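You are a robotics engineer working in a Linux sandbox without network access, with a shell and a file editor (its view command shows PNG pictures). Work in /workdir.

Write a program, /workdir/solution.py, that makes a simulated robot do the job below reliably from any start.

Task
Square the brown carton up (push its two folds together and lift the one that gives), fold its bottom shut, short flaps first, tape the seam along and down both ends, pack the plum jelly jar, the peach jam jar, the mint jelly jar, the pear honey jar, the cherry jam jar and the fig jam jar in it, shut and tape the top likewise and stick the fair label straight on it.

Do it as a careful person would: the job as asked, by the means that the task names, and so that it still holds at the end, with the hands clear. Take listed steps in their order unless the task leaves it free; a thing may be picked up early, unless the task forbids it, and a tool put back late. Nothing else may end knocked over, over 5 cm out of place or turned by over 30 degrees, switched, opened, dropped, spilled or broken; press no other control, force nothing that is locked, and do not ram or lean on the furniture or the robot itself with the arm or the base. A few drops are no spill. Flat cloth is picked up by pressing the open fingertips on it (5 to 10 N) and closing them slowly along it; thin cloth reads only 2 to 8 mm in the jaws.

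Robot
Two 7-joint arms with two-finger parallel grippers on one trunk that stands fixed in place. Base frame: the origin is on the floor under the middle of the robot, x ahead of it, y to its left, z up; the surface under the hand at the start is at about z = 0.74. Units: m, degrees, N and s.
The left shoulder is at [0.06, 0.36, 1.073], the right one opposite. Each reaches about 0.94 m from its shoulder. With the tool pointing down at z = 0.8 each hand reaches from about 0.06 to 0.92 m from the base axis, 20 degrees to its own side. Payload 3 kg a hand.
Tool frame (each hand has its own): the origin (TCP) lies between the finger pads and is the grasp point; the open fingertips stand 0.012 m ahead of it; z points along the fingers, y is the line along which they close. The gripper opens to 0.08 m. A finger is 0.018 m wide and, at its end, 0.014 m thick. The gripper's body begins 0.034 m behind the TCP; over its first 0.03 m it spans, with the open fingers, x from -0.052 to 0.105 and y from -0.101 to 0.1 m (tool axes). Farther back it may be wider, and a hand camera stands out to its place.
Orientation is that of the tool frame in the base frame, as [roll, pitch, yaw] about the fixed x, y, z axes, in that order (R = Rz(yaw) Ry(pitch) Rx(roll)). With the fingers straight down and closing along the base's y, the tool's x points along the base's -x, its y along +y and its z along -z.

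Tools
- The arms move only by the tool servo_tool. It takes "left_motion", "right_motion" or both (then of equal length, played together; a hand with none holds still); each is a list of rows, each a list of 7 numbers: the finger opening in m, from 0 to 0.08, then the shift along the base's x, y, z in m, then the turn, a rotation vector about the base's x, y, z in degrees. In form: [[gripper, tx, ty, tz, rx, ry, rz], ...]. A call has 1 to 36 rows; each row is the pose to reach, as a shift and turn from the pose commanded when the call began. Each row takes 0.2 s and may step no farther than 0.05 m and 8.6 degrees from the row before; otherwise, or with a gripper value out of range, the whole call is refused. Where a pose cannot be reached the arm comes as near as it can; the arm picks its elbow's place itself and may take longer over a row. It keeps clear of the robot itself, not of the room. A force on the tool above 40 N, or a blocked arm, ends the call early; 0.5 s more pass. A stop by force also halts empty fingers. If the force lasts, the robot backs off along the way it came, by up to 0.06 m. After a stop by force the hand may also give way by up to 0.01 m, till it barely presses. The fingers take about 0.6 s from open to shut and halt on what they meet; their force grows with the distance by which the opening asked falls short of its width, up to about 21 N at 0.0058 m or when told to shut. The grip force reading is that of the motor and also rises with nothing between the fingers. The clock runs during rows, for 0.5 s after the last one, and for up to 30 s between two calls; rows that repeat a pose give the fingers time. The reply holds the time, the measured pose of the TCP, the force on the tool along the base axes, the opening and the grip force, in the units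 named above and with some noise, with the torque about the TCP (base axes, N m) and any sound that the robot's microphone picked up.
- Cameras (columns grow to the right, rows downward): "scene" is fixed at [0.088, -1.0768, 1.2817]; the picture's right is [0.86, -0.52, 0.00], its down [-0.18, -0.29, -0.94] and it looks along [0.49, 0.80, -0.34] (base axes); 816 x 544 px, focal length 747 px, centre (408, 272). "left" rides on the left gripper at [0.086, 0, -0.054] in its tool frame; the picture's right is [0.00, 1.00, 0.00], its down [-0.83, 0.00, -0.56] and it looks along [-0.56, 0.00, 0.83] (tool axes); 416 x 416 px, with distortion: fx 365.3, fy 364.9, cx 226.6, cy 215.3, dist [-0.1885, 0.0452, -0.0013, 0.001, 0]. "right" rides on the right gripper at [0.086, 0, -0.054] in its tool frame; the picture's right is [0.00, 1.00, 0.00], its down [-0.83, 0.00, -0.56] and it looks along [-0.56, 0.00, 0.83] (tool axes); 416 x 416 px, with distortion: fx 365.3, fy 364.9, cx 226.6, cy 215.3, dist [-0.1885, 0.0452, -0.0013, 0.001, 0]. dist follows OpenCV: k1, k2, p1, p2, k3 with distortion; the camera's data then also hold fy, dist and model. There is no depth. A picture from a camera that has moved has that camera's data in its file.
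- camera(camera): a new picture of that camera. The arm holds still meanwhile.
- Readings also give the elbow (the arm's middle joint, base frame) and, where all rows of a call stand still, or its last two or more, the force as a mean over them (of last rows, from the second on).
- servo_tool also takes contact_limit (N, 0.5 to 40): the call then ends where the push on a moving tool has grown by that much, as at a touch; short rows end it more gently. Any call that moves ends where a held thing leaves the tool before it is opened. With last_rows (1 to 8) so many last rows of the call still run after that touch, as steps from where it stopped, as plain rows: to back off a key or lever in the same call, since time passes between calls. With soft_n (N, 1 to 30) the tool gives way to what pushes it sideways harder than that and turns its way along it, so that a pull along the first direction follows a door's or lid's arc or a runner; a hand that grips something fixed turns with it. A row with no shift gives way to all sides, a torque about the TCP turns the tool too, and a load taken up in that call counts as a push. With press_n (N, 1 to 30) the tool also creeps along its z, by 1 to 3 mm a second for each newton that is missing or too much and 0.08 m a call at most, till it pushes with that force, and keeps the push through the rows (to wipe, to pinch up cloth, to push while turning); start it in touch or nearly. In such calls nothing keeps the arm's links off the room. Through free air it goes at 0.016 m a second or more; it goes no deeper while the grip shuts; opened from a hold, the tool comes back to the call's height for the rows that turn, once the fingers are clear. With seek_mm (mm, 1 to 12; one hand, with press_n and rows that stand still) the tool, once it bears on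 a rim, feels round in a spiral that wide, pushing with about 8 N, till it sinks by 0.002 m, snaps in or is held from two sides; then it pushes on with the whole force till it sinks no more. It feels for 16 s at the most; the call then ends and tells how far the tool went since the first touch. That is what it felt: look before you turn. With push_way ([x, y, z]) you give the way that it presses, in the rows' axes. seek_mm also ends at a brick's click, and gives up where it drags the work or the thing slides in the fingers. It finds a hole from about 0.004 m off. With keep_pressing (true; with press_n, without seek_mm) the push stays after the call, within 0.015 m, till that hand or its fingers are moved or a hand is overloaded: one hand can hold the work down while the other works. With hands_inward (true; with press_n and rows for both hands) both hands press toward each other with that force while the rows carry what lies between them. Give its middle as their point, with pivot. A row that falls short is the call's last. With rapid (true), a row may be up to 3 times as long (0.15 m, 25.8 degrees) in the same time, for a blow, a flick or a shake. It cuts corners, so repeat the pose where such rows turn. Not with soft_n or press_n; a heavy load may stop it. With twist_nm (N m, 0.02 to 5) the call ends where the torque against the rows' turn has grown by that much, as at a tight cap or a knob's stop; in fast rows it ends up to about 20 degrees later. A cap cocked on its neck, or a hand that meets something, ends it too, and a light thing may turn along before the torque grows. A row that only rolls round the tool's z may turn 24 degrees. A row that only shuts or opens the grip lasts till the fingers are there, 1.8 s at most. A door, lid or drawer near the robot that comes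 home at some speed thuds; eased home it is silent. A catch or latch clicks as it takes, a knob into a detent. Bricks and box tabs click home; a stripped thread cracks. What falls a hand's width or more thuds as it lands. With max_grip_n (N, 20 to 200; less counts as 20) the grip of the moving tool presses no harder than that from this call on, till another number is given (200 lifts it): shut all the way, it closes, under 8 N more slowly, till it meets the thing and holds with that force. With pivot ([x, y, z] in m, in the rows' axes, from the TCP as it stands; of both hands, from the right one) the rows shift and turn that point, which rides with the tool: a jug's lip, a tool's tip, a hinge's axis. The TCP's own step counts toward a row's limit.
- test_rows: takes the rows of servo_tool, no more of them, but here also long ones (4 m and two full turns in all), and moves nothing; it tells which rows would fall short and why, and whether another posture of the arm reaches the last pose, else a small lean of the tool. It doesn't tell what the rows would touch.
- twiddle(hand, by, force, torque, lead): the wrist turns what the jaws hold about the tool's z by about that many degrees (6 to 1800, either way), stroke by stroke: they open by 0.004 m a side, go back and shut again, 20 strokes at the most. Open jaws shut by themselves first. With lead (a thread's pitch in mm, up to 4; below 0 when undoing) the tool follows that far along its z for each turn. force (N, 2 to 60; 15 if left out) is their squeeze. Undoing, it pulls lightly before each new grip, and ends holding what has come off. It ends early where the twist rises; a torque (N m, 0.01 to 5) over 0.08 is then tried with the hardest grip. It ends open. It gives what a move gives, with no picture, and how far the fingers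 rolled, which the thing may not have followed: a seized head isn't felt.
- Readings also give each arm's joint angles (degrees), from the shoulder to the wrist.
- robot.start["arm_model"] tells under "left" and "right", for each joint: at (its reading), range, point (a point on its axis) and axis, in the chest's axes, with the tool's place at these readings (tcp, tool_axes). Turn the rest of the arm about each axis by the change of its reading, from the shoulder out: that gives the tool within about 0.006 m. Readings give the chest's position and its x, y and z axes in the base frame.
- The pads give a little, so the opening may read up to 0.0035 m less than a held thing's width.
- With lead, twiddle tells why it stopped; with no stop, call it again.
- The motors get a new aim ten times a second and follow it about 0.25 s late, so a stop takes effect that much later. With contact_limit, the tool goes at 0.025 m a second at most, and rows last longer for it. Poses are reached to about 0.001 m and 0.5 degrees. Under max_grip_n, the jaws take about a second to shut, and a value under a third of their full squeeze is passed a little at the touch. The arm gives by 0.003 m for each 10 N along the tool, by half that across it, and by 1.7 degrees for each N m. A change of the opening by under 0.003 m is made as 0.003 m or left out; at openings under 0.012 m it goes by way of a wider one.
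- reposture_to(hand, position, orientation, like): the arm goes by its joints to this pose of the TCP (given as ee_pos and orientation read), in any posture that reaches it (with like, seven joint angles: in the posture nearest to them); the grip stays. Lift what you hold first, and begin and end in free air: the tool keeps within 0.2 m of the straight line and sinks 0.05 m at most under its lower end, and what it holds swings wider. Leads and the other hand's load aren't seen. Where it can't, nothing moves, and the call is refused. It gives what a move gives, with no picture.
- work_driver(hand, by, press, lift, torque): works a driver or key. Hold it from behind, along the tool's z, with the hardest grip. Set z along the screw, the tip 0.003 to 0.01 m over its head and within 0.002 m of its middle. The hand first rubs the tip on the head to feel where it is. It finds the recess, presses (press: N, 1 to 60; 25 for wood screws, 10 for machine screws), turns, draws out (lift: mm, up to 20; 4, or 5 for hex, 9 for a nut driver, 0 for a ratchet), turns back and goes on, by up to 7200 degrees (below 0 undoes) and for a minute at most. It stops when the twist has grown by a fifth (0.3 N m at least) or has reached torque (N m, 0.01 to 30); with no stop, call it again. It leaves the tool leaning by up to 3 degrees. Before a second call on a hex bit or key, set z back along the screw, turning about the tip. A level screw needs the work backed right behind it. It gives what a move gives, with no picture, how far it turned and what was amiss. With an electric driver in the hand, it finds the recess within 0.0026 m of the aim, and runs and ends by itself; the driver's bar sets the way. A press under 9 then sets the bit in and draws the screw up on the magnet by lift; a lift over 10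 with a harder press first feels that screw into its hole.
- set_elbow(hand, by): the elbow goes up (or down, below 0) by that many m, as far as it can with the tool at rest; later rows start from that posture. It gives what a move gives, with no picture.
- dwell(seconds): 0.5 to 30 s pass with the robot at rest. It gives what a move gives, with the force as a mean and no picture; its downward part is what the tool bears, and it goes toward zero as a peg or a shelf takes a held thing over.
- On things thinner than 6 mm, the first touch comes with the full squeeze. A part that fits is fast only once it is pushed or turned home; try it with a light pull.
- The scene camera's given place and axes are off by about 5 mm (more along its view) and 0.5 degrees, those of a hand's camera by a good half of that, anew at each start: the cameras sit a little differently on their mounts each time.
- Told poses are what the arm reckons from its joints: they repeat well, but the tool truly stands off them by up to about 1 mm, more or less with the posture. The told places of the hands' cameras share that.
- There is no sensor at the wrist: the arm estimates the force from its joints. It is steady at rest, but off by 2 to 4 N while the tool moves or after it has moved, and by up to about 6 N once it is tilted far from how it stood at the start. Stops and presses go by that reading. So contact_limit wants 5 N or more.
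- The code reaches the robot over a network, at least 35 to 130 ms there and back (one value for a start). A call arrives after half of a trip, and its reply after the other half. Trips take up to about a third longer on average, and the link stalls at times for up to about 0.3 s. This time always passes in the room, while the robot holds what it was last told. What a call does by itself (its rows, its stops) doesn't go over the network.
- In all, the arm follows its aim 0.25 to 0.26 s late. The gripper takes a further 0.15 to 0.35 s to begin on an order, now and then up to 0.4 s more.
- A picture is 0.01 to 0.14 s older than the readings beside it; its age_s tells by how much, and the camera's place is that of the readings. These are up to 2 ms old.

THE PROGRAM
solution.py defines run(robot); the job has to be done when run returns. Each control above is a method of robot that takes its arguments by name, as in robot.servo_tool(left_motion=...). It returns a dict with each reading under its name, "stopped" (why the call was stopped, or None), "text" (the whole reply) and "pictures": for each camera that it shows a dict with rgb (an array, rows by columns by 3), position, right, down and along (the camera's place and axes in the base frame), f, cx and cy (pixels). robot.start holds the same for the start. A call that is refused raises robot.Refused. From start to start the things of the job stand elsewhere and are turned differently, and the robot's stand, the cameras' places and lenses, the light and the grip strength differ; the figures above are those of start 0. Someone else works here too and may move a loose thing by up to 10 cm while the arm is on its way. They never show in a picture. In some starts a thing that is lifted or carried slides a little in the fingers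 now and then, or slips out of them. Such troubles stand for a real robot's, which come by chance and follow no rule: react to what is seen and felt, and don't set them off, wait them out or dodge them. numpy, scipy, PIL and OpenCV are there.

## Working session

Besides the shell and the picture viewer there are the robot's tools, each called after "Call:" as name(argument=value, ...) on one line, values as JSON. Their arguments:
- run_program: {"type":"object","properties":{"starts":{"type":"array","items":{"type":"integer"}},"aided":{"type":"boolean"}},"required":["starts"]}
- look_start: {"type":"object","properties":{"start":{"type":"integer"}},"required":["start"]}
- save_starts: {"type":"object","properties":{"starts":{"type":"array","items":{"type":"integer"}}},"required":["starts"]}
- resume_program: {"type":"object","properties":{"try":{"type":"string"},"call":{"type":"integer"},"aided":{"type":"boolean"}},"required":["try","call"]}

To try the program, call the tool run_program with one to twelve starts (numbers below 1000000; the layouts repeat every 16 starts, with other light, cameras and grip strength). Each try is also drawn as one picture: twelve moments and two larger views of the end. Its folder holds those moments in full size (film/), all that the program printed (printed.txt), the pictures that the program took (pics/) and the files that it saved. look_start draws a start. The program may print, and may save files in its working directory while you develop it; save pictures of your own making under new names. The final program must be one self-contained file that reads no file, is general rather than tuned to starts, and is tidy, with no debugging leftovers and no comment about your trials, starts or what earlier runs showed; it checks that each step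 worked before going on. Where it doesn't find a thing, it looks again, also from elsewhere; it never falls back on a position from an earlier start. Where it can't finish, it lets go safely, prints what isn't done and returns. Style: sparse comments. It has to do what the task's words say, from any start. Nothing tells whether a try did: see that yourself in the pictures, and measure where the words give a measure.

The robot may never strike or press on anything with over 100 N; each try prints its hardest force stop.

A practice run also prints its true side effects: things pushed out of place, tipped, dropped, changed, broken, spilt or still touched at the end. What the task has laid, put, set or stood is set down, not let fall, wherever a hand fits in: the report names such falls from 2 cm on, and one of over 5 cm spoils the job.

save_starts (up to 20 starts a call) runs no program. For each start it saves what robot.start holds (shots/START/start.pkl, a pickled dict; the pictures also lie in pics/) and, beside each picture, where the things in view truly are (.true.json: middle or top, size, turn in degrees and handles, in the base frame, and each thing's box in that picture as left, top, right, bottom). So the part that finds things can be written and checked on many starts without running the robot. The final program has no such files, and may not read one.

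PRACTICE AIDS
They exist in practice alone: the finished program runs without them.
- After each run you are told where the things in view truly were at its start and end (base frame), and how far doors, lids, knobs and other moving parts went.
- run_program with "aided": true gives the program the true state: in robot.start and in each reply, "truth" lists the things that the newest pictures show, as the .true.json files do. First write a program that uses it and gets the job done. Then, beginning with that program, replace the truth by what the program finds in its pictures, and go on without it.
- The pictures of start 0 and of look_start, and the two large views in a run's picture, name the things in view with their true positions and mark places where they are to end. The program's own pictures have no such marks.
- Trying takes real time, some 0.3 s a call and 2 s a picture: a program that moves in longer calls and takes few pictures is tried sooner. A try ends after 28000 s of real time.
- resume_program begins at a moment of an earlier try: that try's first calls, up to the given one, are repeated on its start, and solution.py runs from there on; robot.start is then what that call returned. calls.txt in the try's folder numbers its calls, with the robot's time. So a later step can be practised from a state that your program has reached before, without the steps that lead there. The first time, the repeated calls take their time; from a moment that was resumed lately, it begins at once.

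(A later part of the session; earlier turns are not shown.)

```bash
cd /workdir; cat src/c_fit.py; cat dev/dry.py dev/far.py; cat /tmp/lp.py
```

```text
def block(corner, a, b, c):
    return corner + np.array(list(product((0, 1), repeat=3))) @ np.array([a, b, c])


def drum(foot, radius, height):
    ring = radius * np.array([heading(a) for a in range(0, 360, 12)])
    return foot + np.vstack([ring, ring + height * Z])


def outline(view, solids):
    """Points on the silhouette of convex solids, as weights of their corners, with pixel and outward normal."""
    corners = np.vstack(solids)
    pixels = view.project(corners).astype(np.float32)
    mask = np.zeros(view.rgb.shape[:2], np.uint8)
    rims, normals, first = [], [], 0
    for solid in solids:
        hull = first + cv2.convexHull(pixels[first:first + len(solid)], returnPoints=False).ravel()
        first += len(solid)
        ring = []
        for i, j in zip(hull, np.roll(hull, -1)):
            count = max(1, round(np.linalg.norm(corners[i] - corners[j]) / 0.005))
            weights = np.zeros((count + 1, len(corners)))
            weights[:, j] = np.linspace(0, 1, count + 1)
            weights[:, i] += 1 - weights[:, j]
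            uv = view.project(weights @ corners)
            ring.append(uv)
            along = np.diff(uv, axis=0)
            rims.append((weights[1:] + weights[:-1]) / 2)
            normals.append(along[:, ::-1] * (1, -1) / (np.linalg.norm(along, axis=1)[:, None] + 1e-9))
        cv2.fillPoly(mask, [np.round(np.clip(np.vstack(ring), -2000, 2000) * 16).astype(np.int32)], 1, shift=4)
    rims, normals = np.vstack(rims), np.vstack(normals)
    uv = view.project(rims @ corners)
    free = view.shows(uv, 6)
    for out in (2, 5):
        free &= cv2.remap(mask, (uv + out * normals).astype(np.float32)[None], None, cv2.INTER_NEAREST)[0] == 0
    return rims[free], uv[free], normals[free]


def nearest_edges(view, uv, normals, reach, feature):
    """Pixels along each normal to the nearest place where the feature drops below zero; NaN where it doesn't."""
    offsets = np.arange(-reach - 4, reach + 4.1, 0.5)
    at = uv[:, None] + offsets[:, None] * normals[:, None]
    value = np.where(view.shows(at), feature(view.sample(at)), np.nan)
    drop = value[:, :-4] - value[:, 4:]
    peak = (drop[:, 6:-6] >= drop[:, 5:-7]) & (drop[:, 6:-6] > drop[:, 7:-5]) & (drop[:, 6:-6] > 0.04)
    peak &= (value[:, 3:-13] > 0.02) & (value[:, 13:-3] < -0.03)
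    rows = np.arange(len(uv))
    best = np.where(peak, np.abs(offsets[8:-8]) - 12 * np.minimum(drop[:, 6:-6], 0.3), np.inf).argmin(1)
    a, b, c = (drop[rows, best + k] for k in (5, 6, 7))
    return np.where(peak[rows, best], offsets[8:-8][best] + 0.25 * (a - c) / (a - 2 * b + c - 1e-9), np.nan)


def fit_outline(views, shape, guess, spread, feature=warmth):
    """Moves the numbers of a shape until its silhouette lies on the edges in the views.

    Returns them with the share of the silhouette that found an edge, and their uncertainty."""
    guess, spread = np.array(guess, float), np.array(spread, float)
    now = guess.copy()
    for reach in (28, 20, 14, 9, 6, 4, 3, 3):
        solids = shape(now)
        nudged = [np.vstack(shape(now + 0.01 * step)) for step in np.diag(spread)]
        slopes, gaps = [np.zeros((0, len(now)))], [[]]
        for view in views:
            rims, uv, normals = outline(view, solids)
            if len(uv):
                gaps.append(nearest_edges(view, uv, normals, reach, feature))
                slopes.append(np.array([((view.project(rims @ c) - uv) * normals).sum(1) / 0.01 for c in nudged]).T)
        gaps, slopes = np.concatenate(gaps), np.vstack(slopes)
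        found = np.isfinite(gaps)
        gap, slope, move = gaps[found], slopes[found], np.zeros(len(now))
        for scale in (reach, reach / 2, reach / 4, reach / 4):
            weight = 0.3 / (1 + ((gap - slope @ move) / scale) ** 2) ** 2
            normal = slope.T * weight @ slope + np.eye(len(now))
            move = np.linalg.solve(normal, slope.T * weight @ gap + (guess - now) / spread)
        now += move * spread
    share = (np.abs(gap - slope @ move) < 1.5).sum() / max(len(gaps), 30)
    return now, share, np.sqrt(np.diag(np.linalg.inv(normal))) * spread


def tube(centre, l, n, h, corner, upper, lower):
    """Walls and flaps of the carton; flap angles in the order +l, -l, +n, -n, with 0 in line with the wall."""
    e = l * cosd(corner) + n * sind(corner)
    across = l * sind(corner) - n * cosd(corner)
    solids = []
    for k, (middle, out, along, half) in enumerate((
            (l * LONG / 2, across, e * SHORT, HIGH / 2 - 0.004), (-l * LONG / 2, -across, e * SHORT, HIGH / 2 - 0.004),
            (e * SHORT / 2, n, l * LONG, HIGH / 2), (-e * SHORT / 2, -n, l * LONG, HIGH / 2))):
        solids.append(block(centre + middle - along / 2 - h * half, along, out * BOARD, 2 * half * h))
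        width = along - 0.007 * unit(along)
        for way, angle in ((h, upper[k]), (-h, lower[k])):
            face = out * cosd(angle) + way * sind(angle)
            hinge = centre + middle + out * BOARD / 2 + way * half
            reach = FLAP * (way * cosd(angle) - out * sind(angle))
            solids.append(block(hinge - width / 2 - face * BOARD / 2, width, face * BOARD, reach))
    return solids


def lying_shape(p):
    """p: middle of the wall on the table, yaw of the way from the left fold to the right one, corner angle."""
    l = heading(p[2])
    centre = vec(p[0], p[1], TABLE + BOARD) + SHORT / 2 * (l * cosd(p[3]) + Z * sind(p[3]))
    return tube(centre, l, Z, np.cross(l, Z), p[3], np.zeros(4), np.zeros(4))


def standing_shape(p, upright=False):
    """p: middle, yaw along the seam, corner angle, angles of the four upper flaps."""
    centre = vec(p[0], p[1], rim_height(upright) - HIGH / 2)
    flaps = np.where(p[4:] > 80, 90, p[4:])
    return tube(centre, heading(p[2]), heading(p[2] + 90), Z, p[3], flaps, np.full(4, 90 * upright))


def rim_height(upright):
    return TABLE + HIGH + (BOARD / 2 if upright else FLAP)


def gun_shape(p):
    """p: the place on the handle 85 mm from its end, yaw towards the head, radius of the roll."""
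    o, x, y = vec(p[0], p[1], TABLE), heading(p[2]), heading(p[2] + 90)
    return [block(o - 0.084 * x - 0.011 * y + 0.017 * Z, 0.131 * x, 0.022 * y, 0.024 * Z),
            drum(o + 0.107 * x + 0.027 * y + 0.004 * Z, p[3], 0.048)]


def label_shape(p, z=LABEL_Z):
    u, v = heading(p[2]), heading(p[2] + 90)
    return [block(vec(p[0], p[1], z) - 0.05 * u - 0.038 * v, 0.1 * u, 0.076 * v, 0.0002 * Z)]


def held_label_shape(p, hand):
    """p: its end's place along and across the fingers, its turn between them, its droop."""
    R = hand[1] @ turn(Y, p[2])
    bend = hand[0] + hand[1] @ vec(p[1], 0, p[0]) + R @ vec(-0.038, 0, 0.025)
    return [block(bend, 0.076 * R[:, 0], R @ way, 0.0002 * R[:, 1]) for way in (-0.025 * Z, 0.075 * turn(X, p[3]) @ Z)]


def feeder_shape(p):
    u, v = heading(p[2]), heading(p[2] + 90)
    return [block(vec(p[0], p[1], TABLE) - 0.05 * u - 0.06 * v, 0.142 * u, 0.12 * v, 0.075 * Z)]


def room(point, solids):
    """Level distance from the point to the nearest solid."""
    hulls = [cv2.convexHull(solid[:, :2].astype(np.float32)) for solid in solids]
    return min([-cv2.pointPolygonTest(hull, (point[0], point[1]), True) for hull in hulls], default=1.0)


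def patches(views, z, test, close=0, trim=0):
    """Connected patches on the level z above the table top that pass the colour test in any view, as points."""
    step, corner = 0.002, vec(0.53, -0.8, z)
    mask = np.any([test(view.plan(corner, (0.55, 1.4), step)) for view in views], 0).astype(np.uint8)
    mask = cv2.morphologyEx(mask, cv2.MORPH_CLOSE, disc(close / step))
    mask = cv2.morphologyEx(mask, cv2.MORPH_OPEN, disc(trim / step))
    count, names = cv2.connectedComponents(mask)
    return [corner[:2] + step * np.argwhere(names == name) for name in range(1, count)]


def bounds(points):
    """Middle, long side, short side and yaw of the long side of the smallest rectangle round the points."""
    middle, (a, b), yaw = cv2.minAreaRect(points.astype(np.float32))
    return vec(*middle), max(a, b), min(a, b), yaw if a > b else yaw + 90


def nearest_turn(yaw, to, period):
    return to + (yaw - to + period / 2) % period - period / 2


def best_fit(views, shape, guesses, spread, least, feature=warmth):
    """The first guess is the expected one; another has to fit clearly better."""
    fits = [fit_outline(views, shape, guess, spread, feature) for guess in guesses]
    numbers, share, _ = max(fits, key=lambda fit: fit[1] + 0.06 * (fit is fits[0]), default=(None, 0, None))
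    return numbers if share >= least else None


def find_gun(view):
    hubs = [p.mean(0) for p in patches([view], TABLE + 0.055, is_red, 0.004, 0.024)]
    bars = [bounds(p) for p in patches([view], TABLE + 0.04, is_red, 0.004, 0.007)]
    guesses = []
    for hub, (middle, long, short, _) in product(hubs, bars):
        if long > 0.08 and short < 0.05 and 0.09 < apart(hub, middle) < 0.16:
            yaw = math.degrees(math.atan2(*(hub - middle)[::-1])) - 12
            guesses.append([*(hub - 0.11 * heading(yaw + 14)[:2]), yaw, 0.054])
    return best_fit([view], gun_shape, guesses, (0.02, 0.02, 8, 0.003), 0.5)


def find_label(view, z=LABEL_Z):
    guesses = []
    for patch in patches([view], z, lambda rgb: whiteness(rgb) > 0, 0.012, 0.012):
        middle, long, short, yaw = bounds(patch)
        if abs(long - 0.1) < 0.02 and abs(short - 0.076) < 0.015:
            ends = vec(*middle, z) + np.outer((0.038, -0.038), heading(yaw))
            bars = view.sample(view.project(ends[:, None] + np.outer(np.linspace(-0.03, 0.03, 20), heading(yaw + 90))))
            guesses.append([*middle, nearest_turn(yaw + 180 * warmth(bars).mean(1).argmax(), 0, 360)])
    return best_fit([view], lambda p: label_shape(p, z), guesses, (0.01, 0.01, 5), 0.6, whiteness)


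def find_flat_carton(views):
    guesses = []
    for patch in patches(views, TABLE + 0.008, is_card, 0.01, 0.03):
        middle, long, short, yaw = bounds(patch)
        if long > 0.28 and short > 0.18:
            yaw = nearest_turn(yaw, -90, 180)
            guesses.append([*(middle - SHORT / 2 * heading(yaw)[:2]), yaw, 2])
    return best_fit(views, lying_shape, guesses, (0.02, 0.02, 8, 0.3), 0.5)


def jam_colour(view, lid):
    """Mean of the most colourful places on the side of the jar that faces the camera."""
    facing = math.degrees(math.atan2(*(view.eye - lid)[1::-1]))
    side = np.array([[lid + 0.026 * heading(facing + a) - down * Z for a in range(-50, 51, 10)]
                     for down in np.linspace(0.022, 0.058, 10)])
    rgb = view.sample(view.project(side)).reshape(-1, 3)
    tint = rgb / rgb.sum(1, keepdims=True).clip(0.01)
    return tint[np.argsort(np.ptp(tint, axis=1))[-35:]].mean(0)


def overlap(views, solids):
    """How much more card than table the solids cover in the views."""
    total = 0
    for view in views:
        mask = np.zeros(view.card.shape, np.uint8)
        for solid in solids:
            cv2.fillConvexPoly(mask, cv2.convexHull(np.clip(view.project(solid) / 4, -999, 999).astype(np.int32)), 1)
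        total += view.card[mask > 0].sum()
    return total


def find_carton(views, shape, guesses, spread):
    found = best_fit(views, shape, guesses, spread, 0.55)
    if found is None:
        shifts = np.arange(-0.12, 0.13, 0.03)
        places = [guess + np.r_[dx, dy, yaw, np.zeros(len(guess) - 3)]
                  for guess, dx, dy, yaw in product(guesses[:3], shifts, shifts, range(-45, 46, 15))]
        places.sort(key=lambda p: -overlap(views, shape(p)))
        found = best_fit(views, shape, places[:5], spread, 0.45)
    return found


def camera_mount(sightings, lids):
    """Offset of a hand camera that brings its sightings (view, lid number, pixel) of the same lids together."""
    spread = vec(0.003, 0.003, 0.003, 0.006, 0.006, 0.006)

    def misfit(p):
        places = np.array(lids) + np.pad(p[6:].reshape(-1, 2), ((0, 0), (0, 1))) * 0.01
        for view, _, _ in sightings:
            view.remount(p[:6] * spread)
        return np.concatenate([(view.project(places[k]) - uv) / 0.6 for view, k, uv in sightings] + [p[:6]])

    fit = least_squares(misfit, np.zeros(6 + 2 * len(lids)), loss="soft_l1", f_scale=2)
    return fit.x[:6] * spread, np.abs(fit.fun[:-6]).max() * 0.6
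"""Dry run of the job with ideal perception and a kinematic robot; reports joint margins per step."""
import sys; sys.path.insert(0,'/workdir/dev')
exec(open('/workdir/dev/T.py').read())
import kin, pickle, os
def margin(A,q):
    m=np.minimum(q-A.rng[:,0],A.rng[:,1]-q); m[3]=min(q[3]-25,A.rng[3,1]-q[3]); return m
def improve(A,q,p,R,n):
    for _ in range(n):
        pp,RR,P,Ax=A.fk(q,True); v=np.linalg.svd(np.vstack([np.cross(Ax,pp-P).T,Ax.T]))[2][-1]
        c=min((0,4,-4),key=lambda s:np.sum(np.exp(-margin(A,q+s*v)/12)))
        if c==0: break
        q2,e=A.ik(p,R,q+c*v,margin=0)
        if e>5e-4: break
        q=q2
    return q
S=pickle.load(open('/workdir/shots/0/start.pkl','rb')); LAY=int(sys.argv[1]) if len(sys.argv)>1 else 0
T=json.load(open(f'/workdir/runs/014_start{LAY}/truth.json'))
class Refused(Exception): pass
class Robot:
    Refused=Refused
    def __init__(s): s.start=S; s.st=dict(S); s.q={h:np.array(S[h+'_joint angles']) for h in HANDS}; s.worst={}; s.n=0; s.tr={}
    def rep(s,dt): s.n+=1; s.st=dict(s.st,time=s.st['time']+dt,text='heard: rip snap',stopped=None); return s.st
    def set(s,h,p,R,q0=None):
        A=kin.ARM[h]; q,e=A.ik(p,R,s.q[h] if q0 is None else np.array(q0,float),margin=0)
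        if e<5e-4 and q0 is None and margin(A,q).min()<25: q=improve(A,q,p,R,1)
        s.q[h]=q; m=margin(A,q); v=m.min() if e<5e-4 else -1000*e
        f=sys._getframe(1)
        while f.f_code.co_filename.find('f_job')<0 or f.f_code.co_name in('put_down','<lambda>'): f=f.f_back
        if os.environ.get('TR') and f.f_code.co_name in os.environ['TR']: s.tr[(f.f_lineno,h)]=(q.round().astype(int).tolist(),A.fk(q,True)[2][3].round(2).tolist())
        s.gunclear(h,p,R)
        if v<s.worst.get(h,(999,))[0]: s.worst[h]=(round(v),int(m.argmin())+1,f.f_lineno,q.round().astype(int).tolist())
        s.st[h+'_ee_pos']=p; s.st[h+'_orientation']=Rotation.from_matrix(R).as_euler('xyz',degrees=True)
    def gunclear(s,h,p,R):
        if h!='right' or 'right' not in job.held or not job.gun_home is not None: return
        G=R@(turn(Y,-GUN_TILT)@DOWN).T; pts=[p+G@(vec(x,0,0)-GUN_GRIP) for x in np.linspace(-0.085,0.2,12)]
        P=kin.ARM['left'].fk(s.q['left'],True)[2]; seg=np.linspace(P[3],P[5],20)
        d=np.linalg.norm(seg[:,None]-np.array(pts)[None],axis=2).min()
        if d<s.worst.get('gun',(9,))[0]: s.worst['gun']=(round(float(d),3),p.round(2).tolist())
    def servo_tool(s,left_motion=None,right_motion=None,**kw):
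        s.st=dict(s.st)
        for h,m in (('left',left_motion),('right',right_motion)):
            if m is None: continue
            n=len(m); assert 1<=n<=36; last=np.zeros(7); p0=np.array(s.st[h+'_ee_pos']); R0=Rotation.from_euler('xyz',s.st[h+'_orientation'],degrees=True)
            for r in map(np.array,m):
                assert 0<=r[0]<=0.08 and np.linalg.norm(r[1:4]-last[1:4])<=0.05
                assert np.degrees((Rotation.from_rotvec(r[4:],degrees=True)*Rotation.from_rotvec(last[4:],degrees=True).inv()).magnitude())<=8.6; last=r
                s.set(h,p0+r[1:4],(Rotation.from_rotvec(r[4:],degrees=True)*R0).as_matrix())
            s.st[h+'_opening']=r[0]
        return s.rep(0.2*n+0.6)
    def reposture_to(s,hand,position,orientation,like): s.st=dict(s.st); s.set(hand,np.array(position),Rotation.from_euler('xyz',orientation,degrees=True).as_matrix(),like); return s.rep(4)
    def dwell(s,seconds): return s.rep(seconds)
    def camera(s,camera): return dict(pictures={camera:S['pictures'][camera]})
def need(*a): pass
r=Robot(); job=Job(r)
JARS=[vec(*t['centre'][:2],LID) for k,t in T.items() if 'jar' in k]
def find_lids(v): return JARS if job.spots is None else sum(job.spots.values(),[])
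def lid_centre(v,g): return g
def find_label(v,z=None): return vec(*T['fair label']['centre'][:2],T['fair label']['yaw']+90) if z is None else np.r_[Box(job.standing,True).at(0,0.034,0)[:2],job.standing[2]]
GUNS=[(.656,-.522,-7),(.763,-.501,-15),(.749,-.504,4),(.746,-.509,-10),(.687,-.514,0),(.769,-.506,-2),(.755,-.523,-3),(.777,-.542,16),(.677,-.522,-16),(.703,-.493,0)]
def find_gun(v): return vec(*GUNS[LAY],0.054)
def best_fit(v,s,g,*a): return g[0]
def find_carton(v,s,g,*a): return g[1] if len(g)==3 and g[0][-1]==90 and _n[0]%2==0 and not _n.__setitem__(0,_n[0]+1) else g[0]
def find_flat_carton(v): return vec(*T['brown carton']['centre'][:2],T['brown carton']['yaw'],2) if job.lying is None else job.lying
def camera_mount(*a): return np.zeros(6),0
only=[int(a) for a in sys.argv[2:]]
if only: job.standing=np.r_[WORK_PLACE,90,90,90,90,90] if only[0]>3 else None; job.gun=find_gun(0); job.label=find_label(0)
def _bf(v,s,g,*a): return vec(*g[0])
best_fit=_bf
_flip=[0]
def _up(self): self.see_box(False,(90,90)); _flip[0]+=1; return _flip[0]==1
Job.bottom_is_up=_up
def _empty(self): return self.see_box(True,(-60,-65)),SLOTS
Job.empty_slots=_empty
_n=[0]
def _taped(self,box): _is(self,box); _n[0]+=1; return _n[0]%2==0
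_is=Job.is_taped; Job.is_taped=_taped
for k,(name,step,_) in enumerate(STEPS):
    if only and k not in only: continue
    r.worst={}; step(job); print(k,name[:22],'t=%.0f'%r.st['time'],r.worst)
print('calls',r.n)
for k,v in r.tr.items(): print(k,v)
"""far.py RUN... : force steps at the far wall until the rip"""
import sys,re,glob
for pat in sys.argv[1:]:
  for d in sorted(glob.glob('/workdir/runs/'+pat+'*')):
    L=open(d+'/log.txt').read().split('\n'); out=[]; cur=None; prev=None
    for l in L:
        m=re.match(r'#\d+ \d+s (\w+):\d+\S* \| r \[([^]]*)\] F\[([^]]*)\] o([\d.]+)',l)
        if m:
            x=float(m.group(2).split(',')[0]); F=[int(a) for a in m.group(3).split(',')]
            if m.group(1)=='press_until' and x>0.7:
                if cur is None: cur=[]; out.append(cur); base=prev
                cur.append('%d%s'%(F[0]-base,"'"*int(max(0,float(m.group(4))-0.0219)/0.0006)))
            elif cur is not None and cur[-1][0]!='|': cur.append('|')
            else: cur=None
            prev=F[0]
        elif 'heard' in l and cur is not None: cur[-1]+='R'*l.count('rip')
    print(d[-11:],'   '.join(' '.join(c) for c in out))
import sys; sys.path.insert(0,'/workdir/dev')
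exec(open('/workdir/dev/T.py').read())
import kin
A=kin.ARM['left']
def mg(q):
    m=np.minimum(q-A.rng[:,0],A.rng[:,1]-q); m[3]=min(q[3]-25,m[3]); return m
def track(q,way,n=6):
    qs=[q]; p,R=A.fk(q)
    for w in way:
        sp=Rotation.from_matrix(w[1]@R.T).as_rotvec()
        for t in np.linspace(0,1,n+1)[1:]: qs.append(A.ik(p+(w[0]-p)*t,Rotation.from_rotvec(sp*t).as_matrix()@R,qs[-1],margin=0)[0])
        p,R=w[:2]
    return qs
box=Box(WORK_PLACE,True); hover=nip(box.at(-0.009, LABEL_N, 0.087), box.l, 40, 0.0)
I=lambda q:np.round(q).astype(int).tolist()
for like,hi,back in eval(sys.argv[1]):
  print(like,hi,back)
  for L in (5,1,9,0,2,3,4,7,8):
    T=json.load(open(f'/workdir/runs/014_start{L}/truth.json')); lab=vec(*T['fair label']['centre'][:2],T['fair label']['yaw']+90)
    ahead=heading(lab[2]); at=lambda al,up,pi: nip(vec(*lab[:2],LABEL_Z+up)+al*ahead,ahead,pi)
    q,e=A.ik(*at(-back,hi,40)[:2],like,margin=0)
    qs=track(q,[at(-0.08,0.07,40),at(-0.032,0.0,40),at(-0.018,0.058,45),at(-0.04,0.14,45),hover,nip(box.at(-0.031, LABEL_N, 0.019), box.l, 40)])
    M=np.array([mg(x) for x in qs]); print('  ',L,'e%.3f'%e,I(q),I(qs[12]),I(qs[-1]),round(M.min()),M.min(0).argmin()+1,'q6min',round(min(x[5] for x in qs)))
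```

```bash
cd /workdir; sed -n 262,322p src/f_job.py; python dev/far.py 065
```

```text
        self.go("right", *map(sleeve.right_wall, sweep(135.5, 63, 5)), raised(sleeve.right_wall(63, 0.01), 0.12))
        self.go("left", sleeve.lower_flap(0, 0.01), sleeve.lower_flap(0.06, 0.04), step=0.02)
        self.go("left", waiting)

    def square(self):
        if self.lying is None or self.see_sleeve(2, 25, 90, 50, 70).corner < 12:
            self.open_folds(self.slide_flat())
            need(self.see_sleeve(25, 2, 40).corner >= 12, "the folds didn't give")
        for seconds in (12, 18, 25):
            if self.lying[3] > 87:
                return
            self.overbend(Sleeve(self.lying), seconds)
            self.see_sleeve(90, 70)
        need(self.lying[3] > 84, "the carton springs back from square")

    def has_stood_up(self):
        """After a mishap the tube may lie or stand."""
        views = next(self.overlook(vec(*WORK_PLACE[:2], TABLE + 0.09)))
        lying = find_carton(views, lying_shape, [self.lying], LYING_SPREAD)
        standing = find_carton(views, standing_shape, [np.r_[WORK_PLACE, 90, 0, 0, 0, 0]], STANDING_SPREAD)
        if standing is None or (lying is not None and overlap(views, lying_shape(lying)) > overlap(views, standing_shape(standing))):
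            return False
        self.standing = standing
        return True

    def stand_up(self):
        """Stands the tube on its top flaps, so that the bottom can be shut from above."""
        if self.standing is not None and self.has_stood_up():
            return
        sleeve = self.see_sleeve(90)
        hold, goal = sleeve.upper_flap(), Box(WORK_PLACE, False).pinch()
        ready = hold[0] - 0.1 * hold[1][:, 2], hold[1]
        self.move({"left": [(vec(0.48, 0.18, 1.05), turn(Y, -30) @ DOWN, 0.06)],
                   "right": [looking_at(sleeve.at(0, -0.02, 0.06), -100, 0.55)]})
        self.reposture("left", raised(ready, 0.07), FLAP_POSTURE)
        self.go("left", ready, step=0.03)
        seen = find_carton([self.look("right")], lying_shape, [self.lying], LYING_SPREAD)
        need(seen is None or same_place(seen, self.lying, 0.008, 3), "the carton isn't where it was")
        self.move({"left": [hold], "right": [(ASIDE["right"], DOWN)]}, step=0.03)
        self.carry_by_flap([raised(hold[:2], 0.125), raised(goal, 0.06)], goal)
        self.reposture("left", looking_at(goal[0] - 0.08 * Z, 125, 0.48), NEUTRAL["left"])
        need(self.has_stood_up(), "the carton doesn't stand")

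    def carry_by_flap(self, way, goal):
        need(0.001 < self.shut("left") < 0.007, "the fingers missed the flap")
        self.held["left"], self.standing = (goal, 0.06, 0.05), WORK_PLACE
        self.go("left", *way, raised(goal, 0.015), step=0.018, deg=5)
        self.set_down("left", goal, 0.09, 0.05, 7)

    def settle(self, upright, *flaps):
        """Lifts the carton to the work place by a flap that still stands up, if it is off it."""
        for _ in range(4):
            box = self.see_box(upright, *flaps)
            if same_place(self.standing, WORK_PLACE, 0.009, 3) or abs(self.standing[6]) > 12:
                return box
            hold, goal = box.pinch(0.05), Box(WORK_PLACE, upright).pinch()
            self.move({"left": [raised(hold, 0.08)], "right": [(ASIDE["right"], DOWN)]})
            self.go("left", hold, step=0.025)
            self.carry_by_flap([raised(hold[:2], 0.015)], goal)
        raise Failed("the carton doesn't stay at the work place")

065_start48 1 3 4R |R   1R |R
065_start49 2 4 6R |R
065_start50 3R |   2R |R
065_start51 -1 2 5R |R   2 4R |R
065_start52 2 2 6 8 |R   2 2R |R
065_start53 2 4 6R |R   2 2 6R |R
065_start54 1 2 5R |R   1 3R |R
065_start55 3 4 6R |R   -1 4R |R
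065_start56 3 4 7 8 8' 8' 9' |R   1 4 6 6 6' 6' 7'' 7''' |   1 4 5 6R |R   5 6 6R |R
065_start57 -1R |R   2 6R |R
065_start65 2 4 5R |R   1 5R |R
065_start67 1R |   1R |R
```

```bash
cd /workdir; cat dev/T.py; grep -n "FIT" runs/065_start56/log.txt | head -30 | cut -c1-150; ls runs/065_start56/pics | head -8; ls runs/065_start56/pics | wc -l
```

```text
import sys, json, glob, time
from PIL import Image
import numpy as np
np.set_printoptions(precision=4,suppress=True,linewidth=200)
for f in sorted(glob.glob('/workdir/src/[a-z]_*.py')): exec(compile(open(f).read(),f,'exec'))
def pic(path):
    c=json.load(open(path.replace('.png','.json'))); c['rgb']=np.array(Image.open(path).convert('RGB')); return c
def u8(rgb,k=140): return np.clip(rgb*k,0,255).astype(np.uint8)
def sheet(ims,cols,out='/workdir/v/a.png'):
    h=max(i.shape[0] for i in ims); w=max(i.shape[1] for i in ims)
    ims=[np.pad(i,((0,h-i.shape[0]),(0,w-i.shape[1]),(0,0))) for i in ims]; ims+=[ims[0]*0]*(-len(ims)%cols)
    Image.fromarray(np.vstack([np.hstack(ims[i:i+cols]) for i in range(0,len(ims),cols)])).save(out)
def overlay(v,solids,feature=warmth,k=2,reach=3):
    im=cv2.resize(u8(v.rgb),None,fx=k,fy=k,interpolation=cv2.INTER_CUBIC)
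    r,uv,n=outline(v,solids)
    if len(uv):
        g=nearest_edges(v,uv,n,reach,feature)
        for p,gg in zip(uv,g): cv2.circle(im,tuple(np.round((p+0.5)*k-0.5).astype(int).tolist()),1,(255,0,255) if not np.isfinite(gg) else (0,255,255) if abs(gg)<0.8 else (255,255,0) if gg>0 else (0,0,255),-1)
    return im
5:  FIT@6 [0.7636 0.2682] [19.9] share [0.97] sd [0.7 0.5] [0.9] err [ 1.6 -0.8] dyaw -0.1 
7:  FIT@8 [ 0.6748 -0.5157] [-16.    0.1] share [0.8] sd [0.7 0.4] [0.3 0. ]  
82:  FIT@98 [ 0.712  -0.0647] [-79.5   1.9] share [0.92] sd [0.2 0.3] [0.1 0.2] err [-0.   1.3] dyaw -0.5  C[0.712,-0.066,0.742] -79.0/0 bbf:0 btf:0 b
89:  FIT@106 [ 0.7036 -0.0512] [-88.7   1.9] share [0.94] sd [0.2 0.2] [0.1 0.2] err [-0.4  1.8] dyaw 0.3  C[0.704,-0.053,0.742] -89.0/0 bbf:0 btf:0 b
100:  FIT@118 [ 0.704  -0.0566] [-88.8  24.1] share [0.93, 0.93, 0.93] sd [0.3 0.2] [0.1 0.2] err [-0.   2.4] dyaw 0.2  C[0.704,-0.059,0.742] -89.0/0 
110:  FIT@129 [ 0.7035 -0.0558] [-88.3  92.3] share [0.75, 0.42] sd [0.3 0.3] [0.1 0.2] err [-0.5  1.2] dyaw -0.3  C[0.704,-0.057,0.742] -88.0/0 bbf:0
114:  FIT@133 [ 0.7035 -0.0556] [-88.3  92.2] share [0.76] sd [0.3 0.3] [0.1 0.2] err [-0.5  1.4] dyaw -0.3  C[0.704,-0.057,0.742] -88.0/0 bbf:0 btf:0
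118:  FIT@137 [ 0.6948 -0.0701] [-87.5  70.7] share [0.84] sd [0.4 0.4] [0.2 0.2] err [-0.2  1.9] dyaw 0.5  C[0.695,-0.072,0.742] -88.0/0 bbf:2 btf:0 
129:  FIT@148 [ 0.6944 -0.0714] [-87.4  70.6] share [0.86] sd [0.2 0.3] [0.1 0.2] err [-0.6  0.6] dyaw 0.6  C[0.695,-0.072,0.742] -88.0/0 bbf:2 btf:0 
133:  FIT@152 [ 0.6943 -0.0712] [-87.5  70.9] share [0.91] sd [0.4 0.4] [0.2 0.2] err [-0.7  0.8] dyaw 0.5  C[0.695,-0.072,0.742] -88.0/0 bbf:2 btf:0 
143:  FIT@163 [ 0.6864 -0.0668] [-98.4  71.2] share [0.28] sd [0.4 0.4] [0.3 0.4] err [ 26.4 105.2] dyaw -90.4  C[0.66,-0.172,0.859] -8.0/90 bbf:-1 bt
144:  FIT@163 [ 0.6865 -0.0668] [-98.6  71.2] share [0.27, 0.07, 0.19, 0.12, 0.31] sd [0.4 0.4] [0.3 0.4] err [ 26.5 105.2] dyaw -90.6  C[0.66,-0.172,
145:  FIT@163 [ 0.6755 -0.0973] [-8.6 86.2  2.1 -0.3 -1.1  2.5] share [0.77] sd [0.4 0.3] [0.2 0.3 0.7 0.4 0.5 0.4] err [-0.4  2.1] dyaw -0.6  C[0.66,
149:  FIT@167 [ 0.6742 -0.0972] [-8.5 87.   0.2  0.8 -0.9  1.6] share [0.81, 0.72, 0.7] sd [0.3 0.3] [0.2 0.3 0.8 0.8 0.5 0.5] err [-0.6  2. ] dyaw -0
157:  FIT@176 [ 0.6747 -0.0966] [-10.7  88.6  90.   90.   -1.   -0.9] share [0.89, 0.91, 0.77] sd [0.2 0.3] [0.2 0.2 8.  8.  0.5 0.5] err [-0.9  2.8] 
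161:  FIT@180 [ 0.6746 -0.0968] [-10.7  88.6  90.   90.   -0.8  -0.9] share [0.87, 0.58] sd [0.2 0.3] [0.2 0.2 8.  8.  0.5 0.5] err [-1.   2.6] dyaw -
168:  FIT@188 [ 0.6739 -0.0946] [-11.   88.2  90.   90.   49.1  50.7] share [0.92, 0.88] sd [0.3 0.2] [0.2 0.3 8.  8.  1.2 0.8] err [-0.6  1.9] dyaw -
172:  FIT@192 [ 0.6736 -0.0948] [-11.   88.4  80.   80.   47.8  50.7] share [0.81, 0.91, 0.92] sd [0.3 0.2] [0.2 0.3 0.  0.  1.4 0.8] err [-0.6  1.7] 
180:  FIT@200 [ 0.6787 -0.5185] [-15.8   0.1] share [0.72] sd [0.5 0.3] [0.2 0. ] err [-0.8  0.4] dyaw 0.2 
182:  FIT@202 [ 0.6784 -0.5182] [-15.8   0.1] share [0.72] sd [0.5 0.3] [0.2 0. ] err [-1.   0.7] dyaw 0.2 
231:  FIT@241 [ 0.6758 -0.0921] [-10.6  87.7  90.   90.   90.   90. ] share [0.82, 0.86, 0.8] sd [0.3 0.2] [0.2 0.3 8.  8.  8.  8. ] err [-0.8  2.5] d
243:  FIT@255 [ 0.6821 -0.5167] [-16.2   0.1] share [0.73] sd [0.5 0.3] [0.2 0. ] err [-1.4  0.7] dyaw -0.2 
276:  FIT@286 [ 0.6759 -0.088 ] [-11.5  87.9  90.   90.   90.   90. ] share [0.83, 0.86, 0.8] sd [0.2 0.2] [0.2 0.3 8.  8.  8.  8. ] err [-0.6  1.8] d
288:  FIT@300 [ 0.6864 -0.5155] [-17.3   0.1] share [0.73] sd [0.5 0.3] [0.2 0. ] err [-2.2  0.6] dyaw 0.7 
290:  FIT@302 [ 0.6863 -0.5154] [-17.3   0.1] share [0.71] sd [0.5 0.3] [0.2 0. ] err [-2.3  0.6] dyaw 0.7 
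333:  FIT@337 [ 0.6781 -0.0878] [-10.8  87.8  90.   90.   90.   90. ] share [0.83, 0.86, 0.69] sd [0.3 0.2] [0.2 0.3 8.  8.  8.  8. ] err [-0.7  1.9] 
341:  FIT@347 [ 0.6781 -0.0876] [-10.9  87.8  90.   90.   90.   90. ] share [0.84] sd [0.2 0.2] [0.2 0.3 8.  8.  8.  8. ] err [-0.6  2. ] dyaw 0.1  C[
356:  FIT@363 [ 0.6775 -0.1783] [-8.2 93.1 90.  90.  90.  90. ] share [0.89] sd [0.2 0.2] [0.2 0.3 8.  8.  8.  8. ] err [-0.   1.7] dyaw -0.2  C[0.671
360:  FIT@367 [ 0.6772 -0.1785] [-8.2 93.   0.6 -0.1  1.   1.6] share [0.93, 0.54, 0.3] sd [0.3 0.2] [0.2 0.2 0.4 0.6 0.4 0.4] err [-0.5  1.5] dyaw -0
370:  FIT@378 [ 0.6812 -0.0986] [-7.9 93.   0.7 -0.1 -1.8  1.5] share [0.91, 0.5, 0.28] sd [0.3 0.2] [0.2 0.2 0.5 0.6 0.5 0.4] err [-0.1  1.4] dyaw 0.
000_left.json
000_left.png
000_right.json
000_right.png
000_scene.json
000_scene.png
002_left.json
002_left.png
220
```

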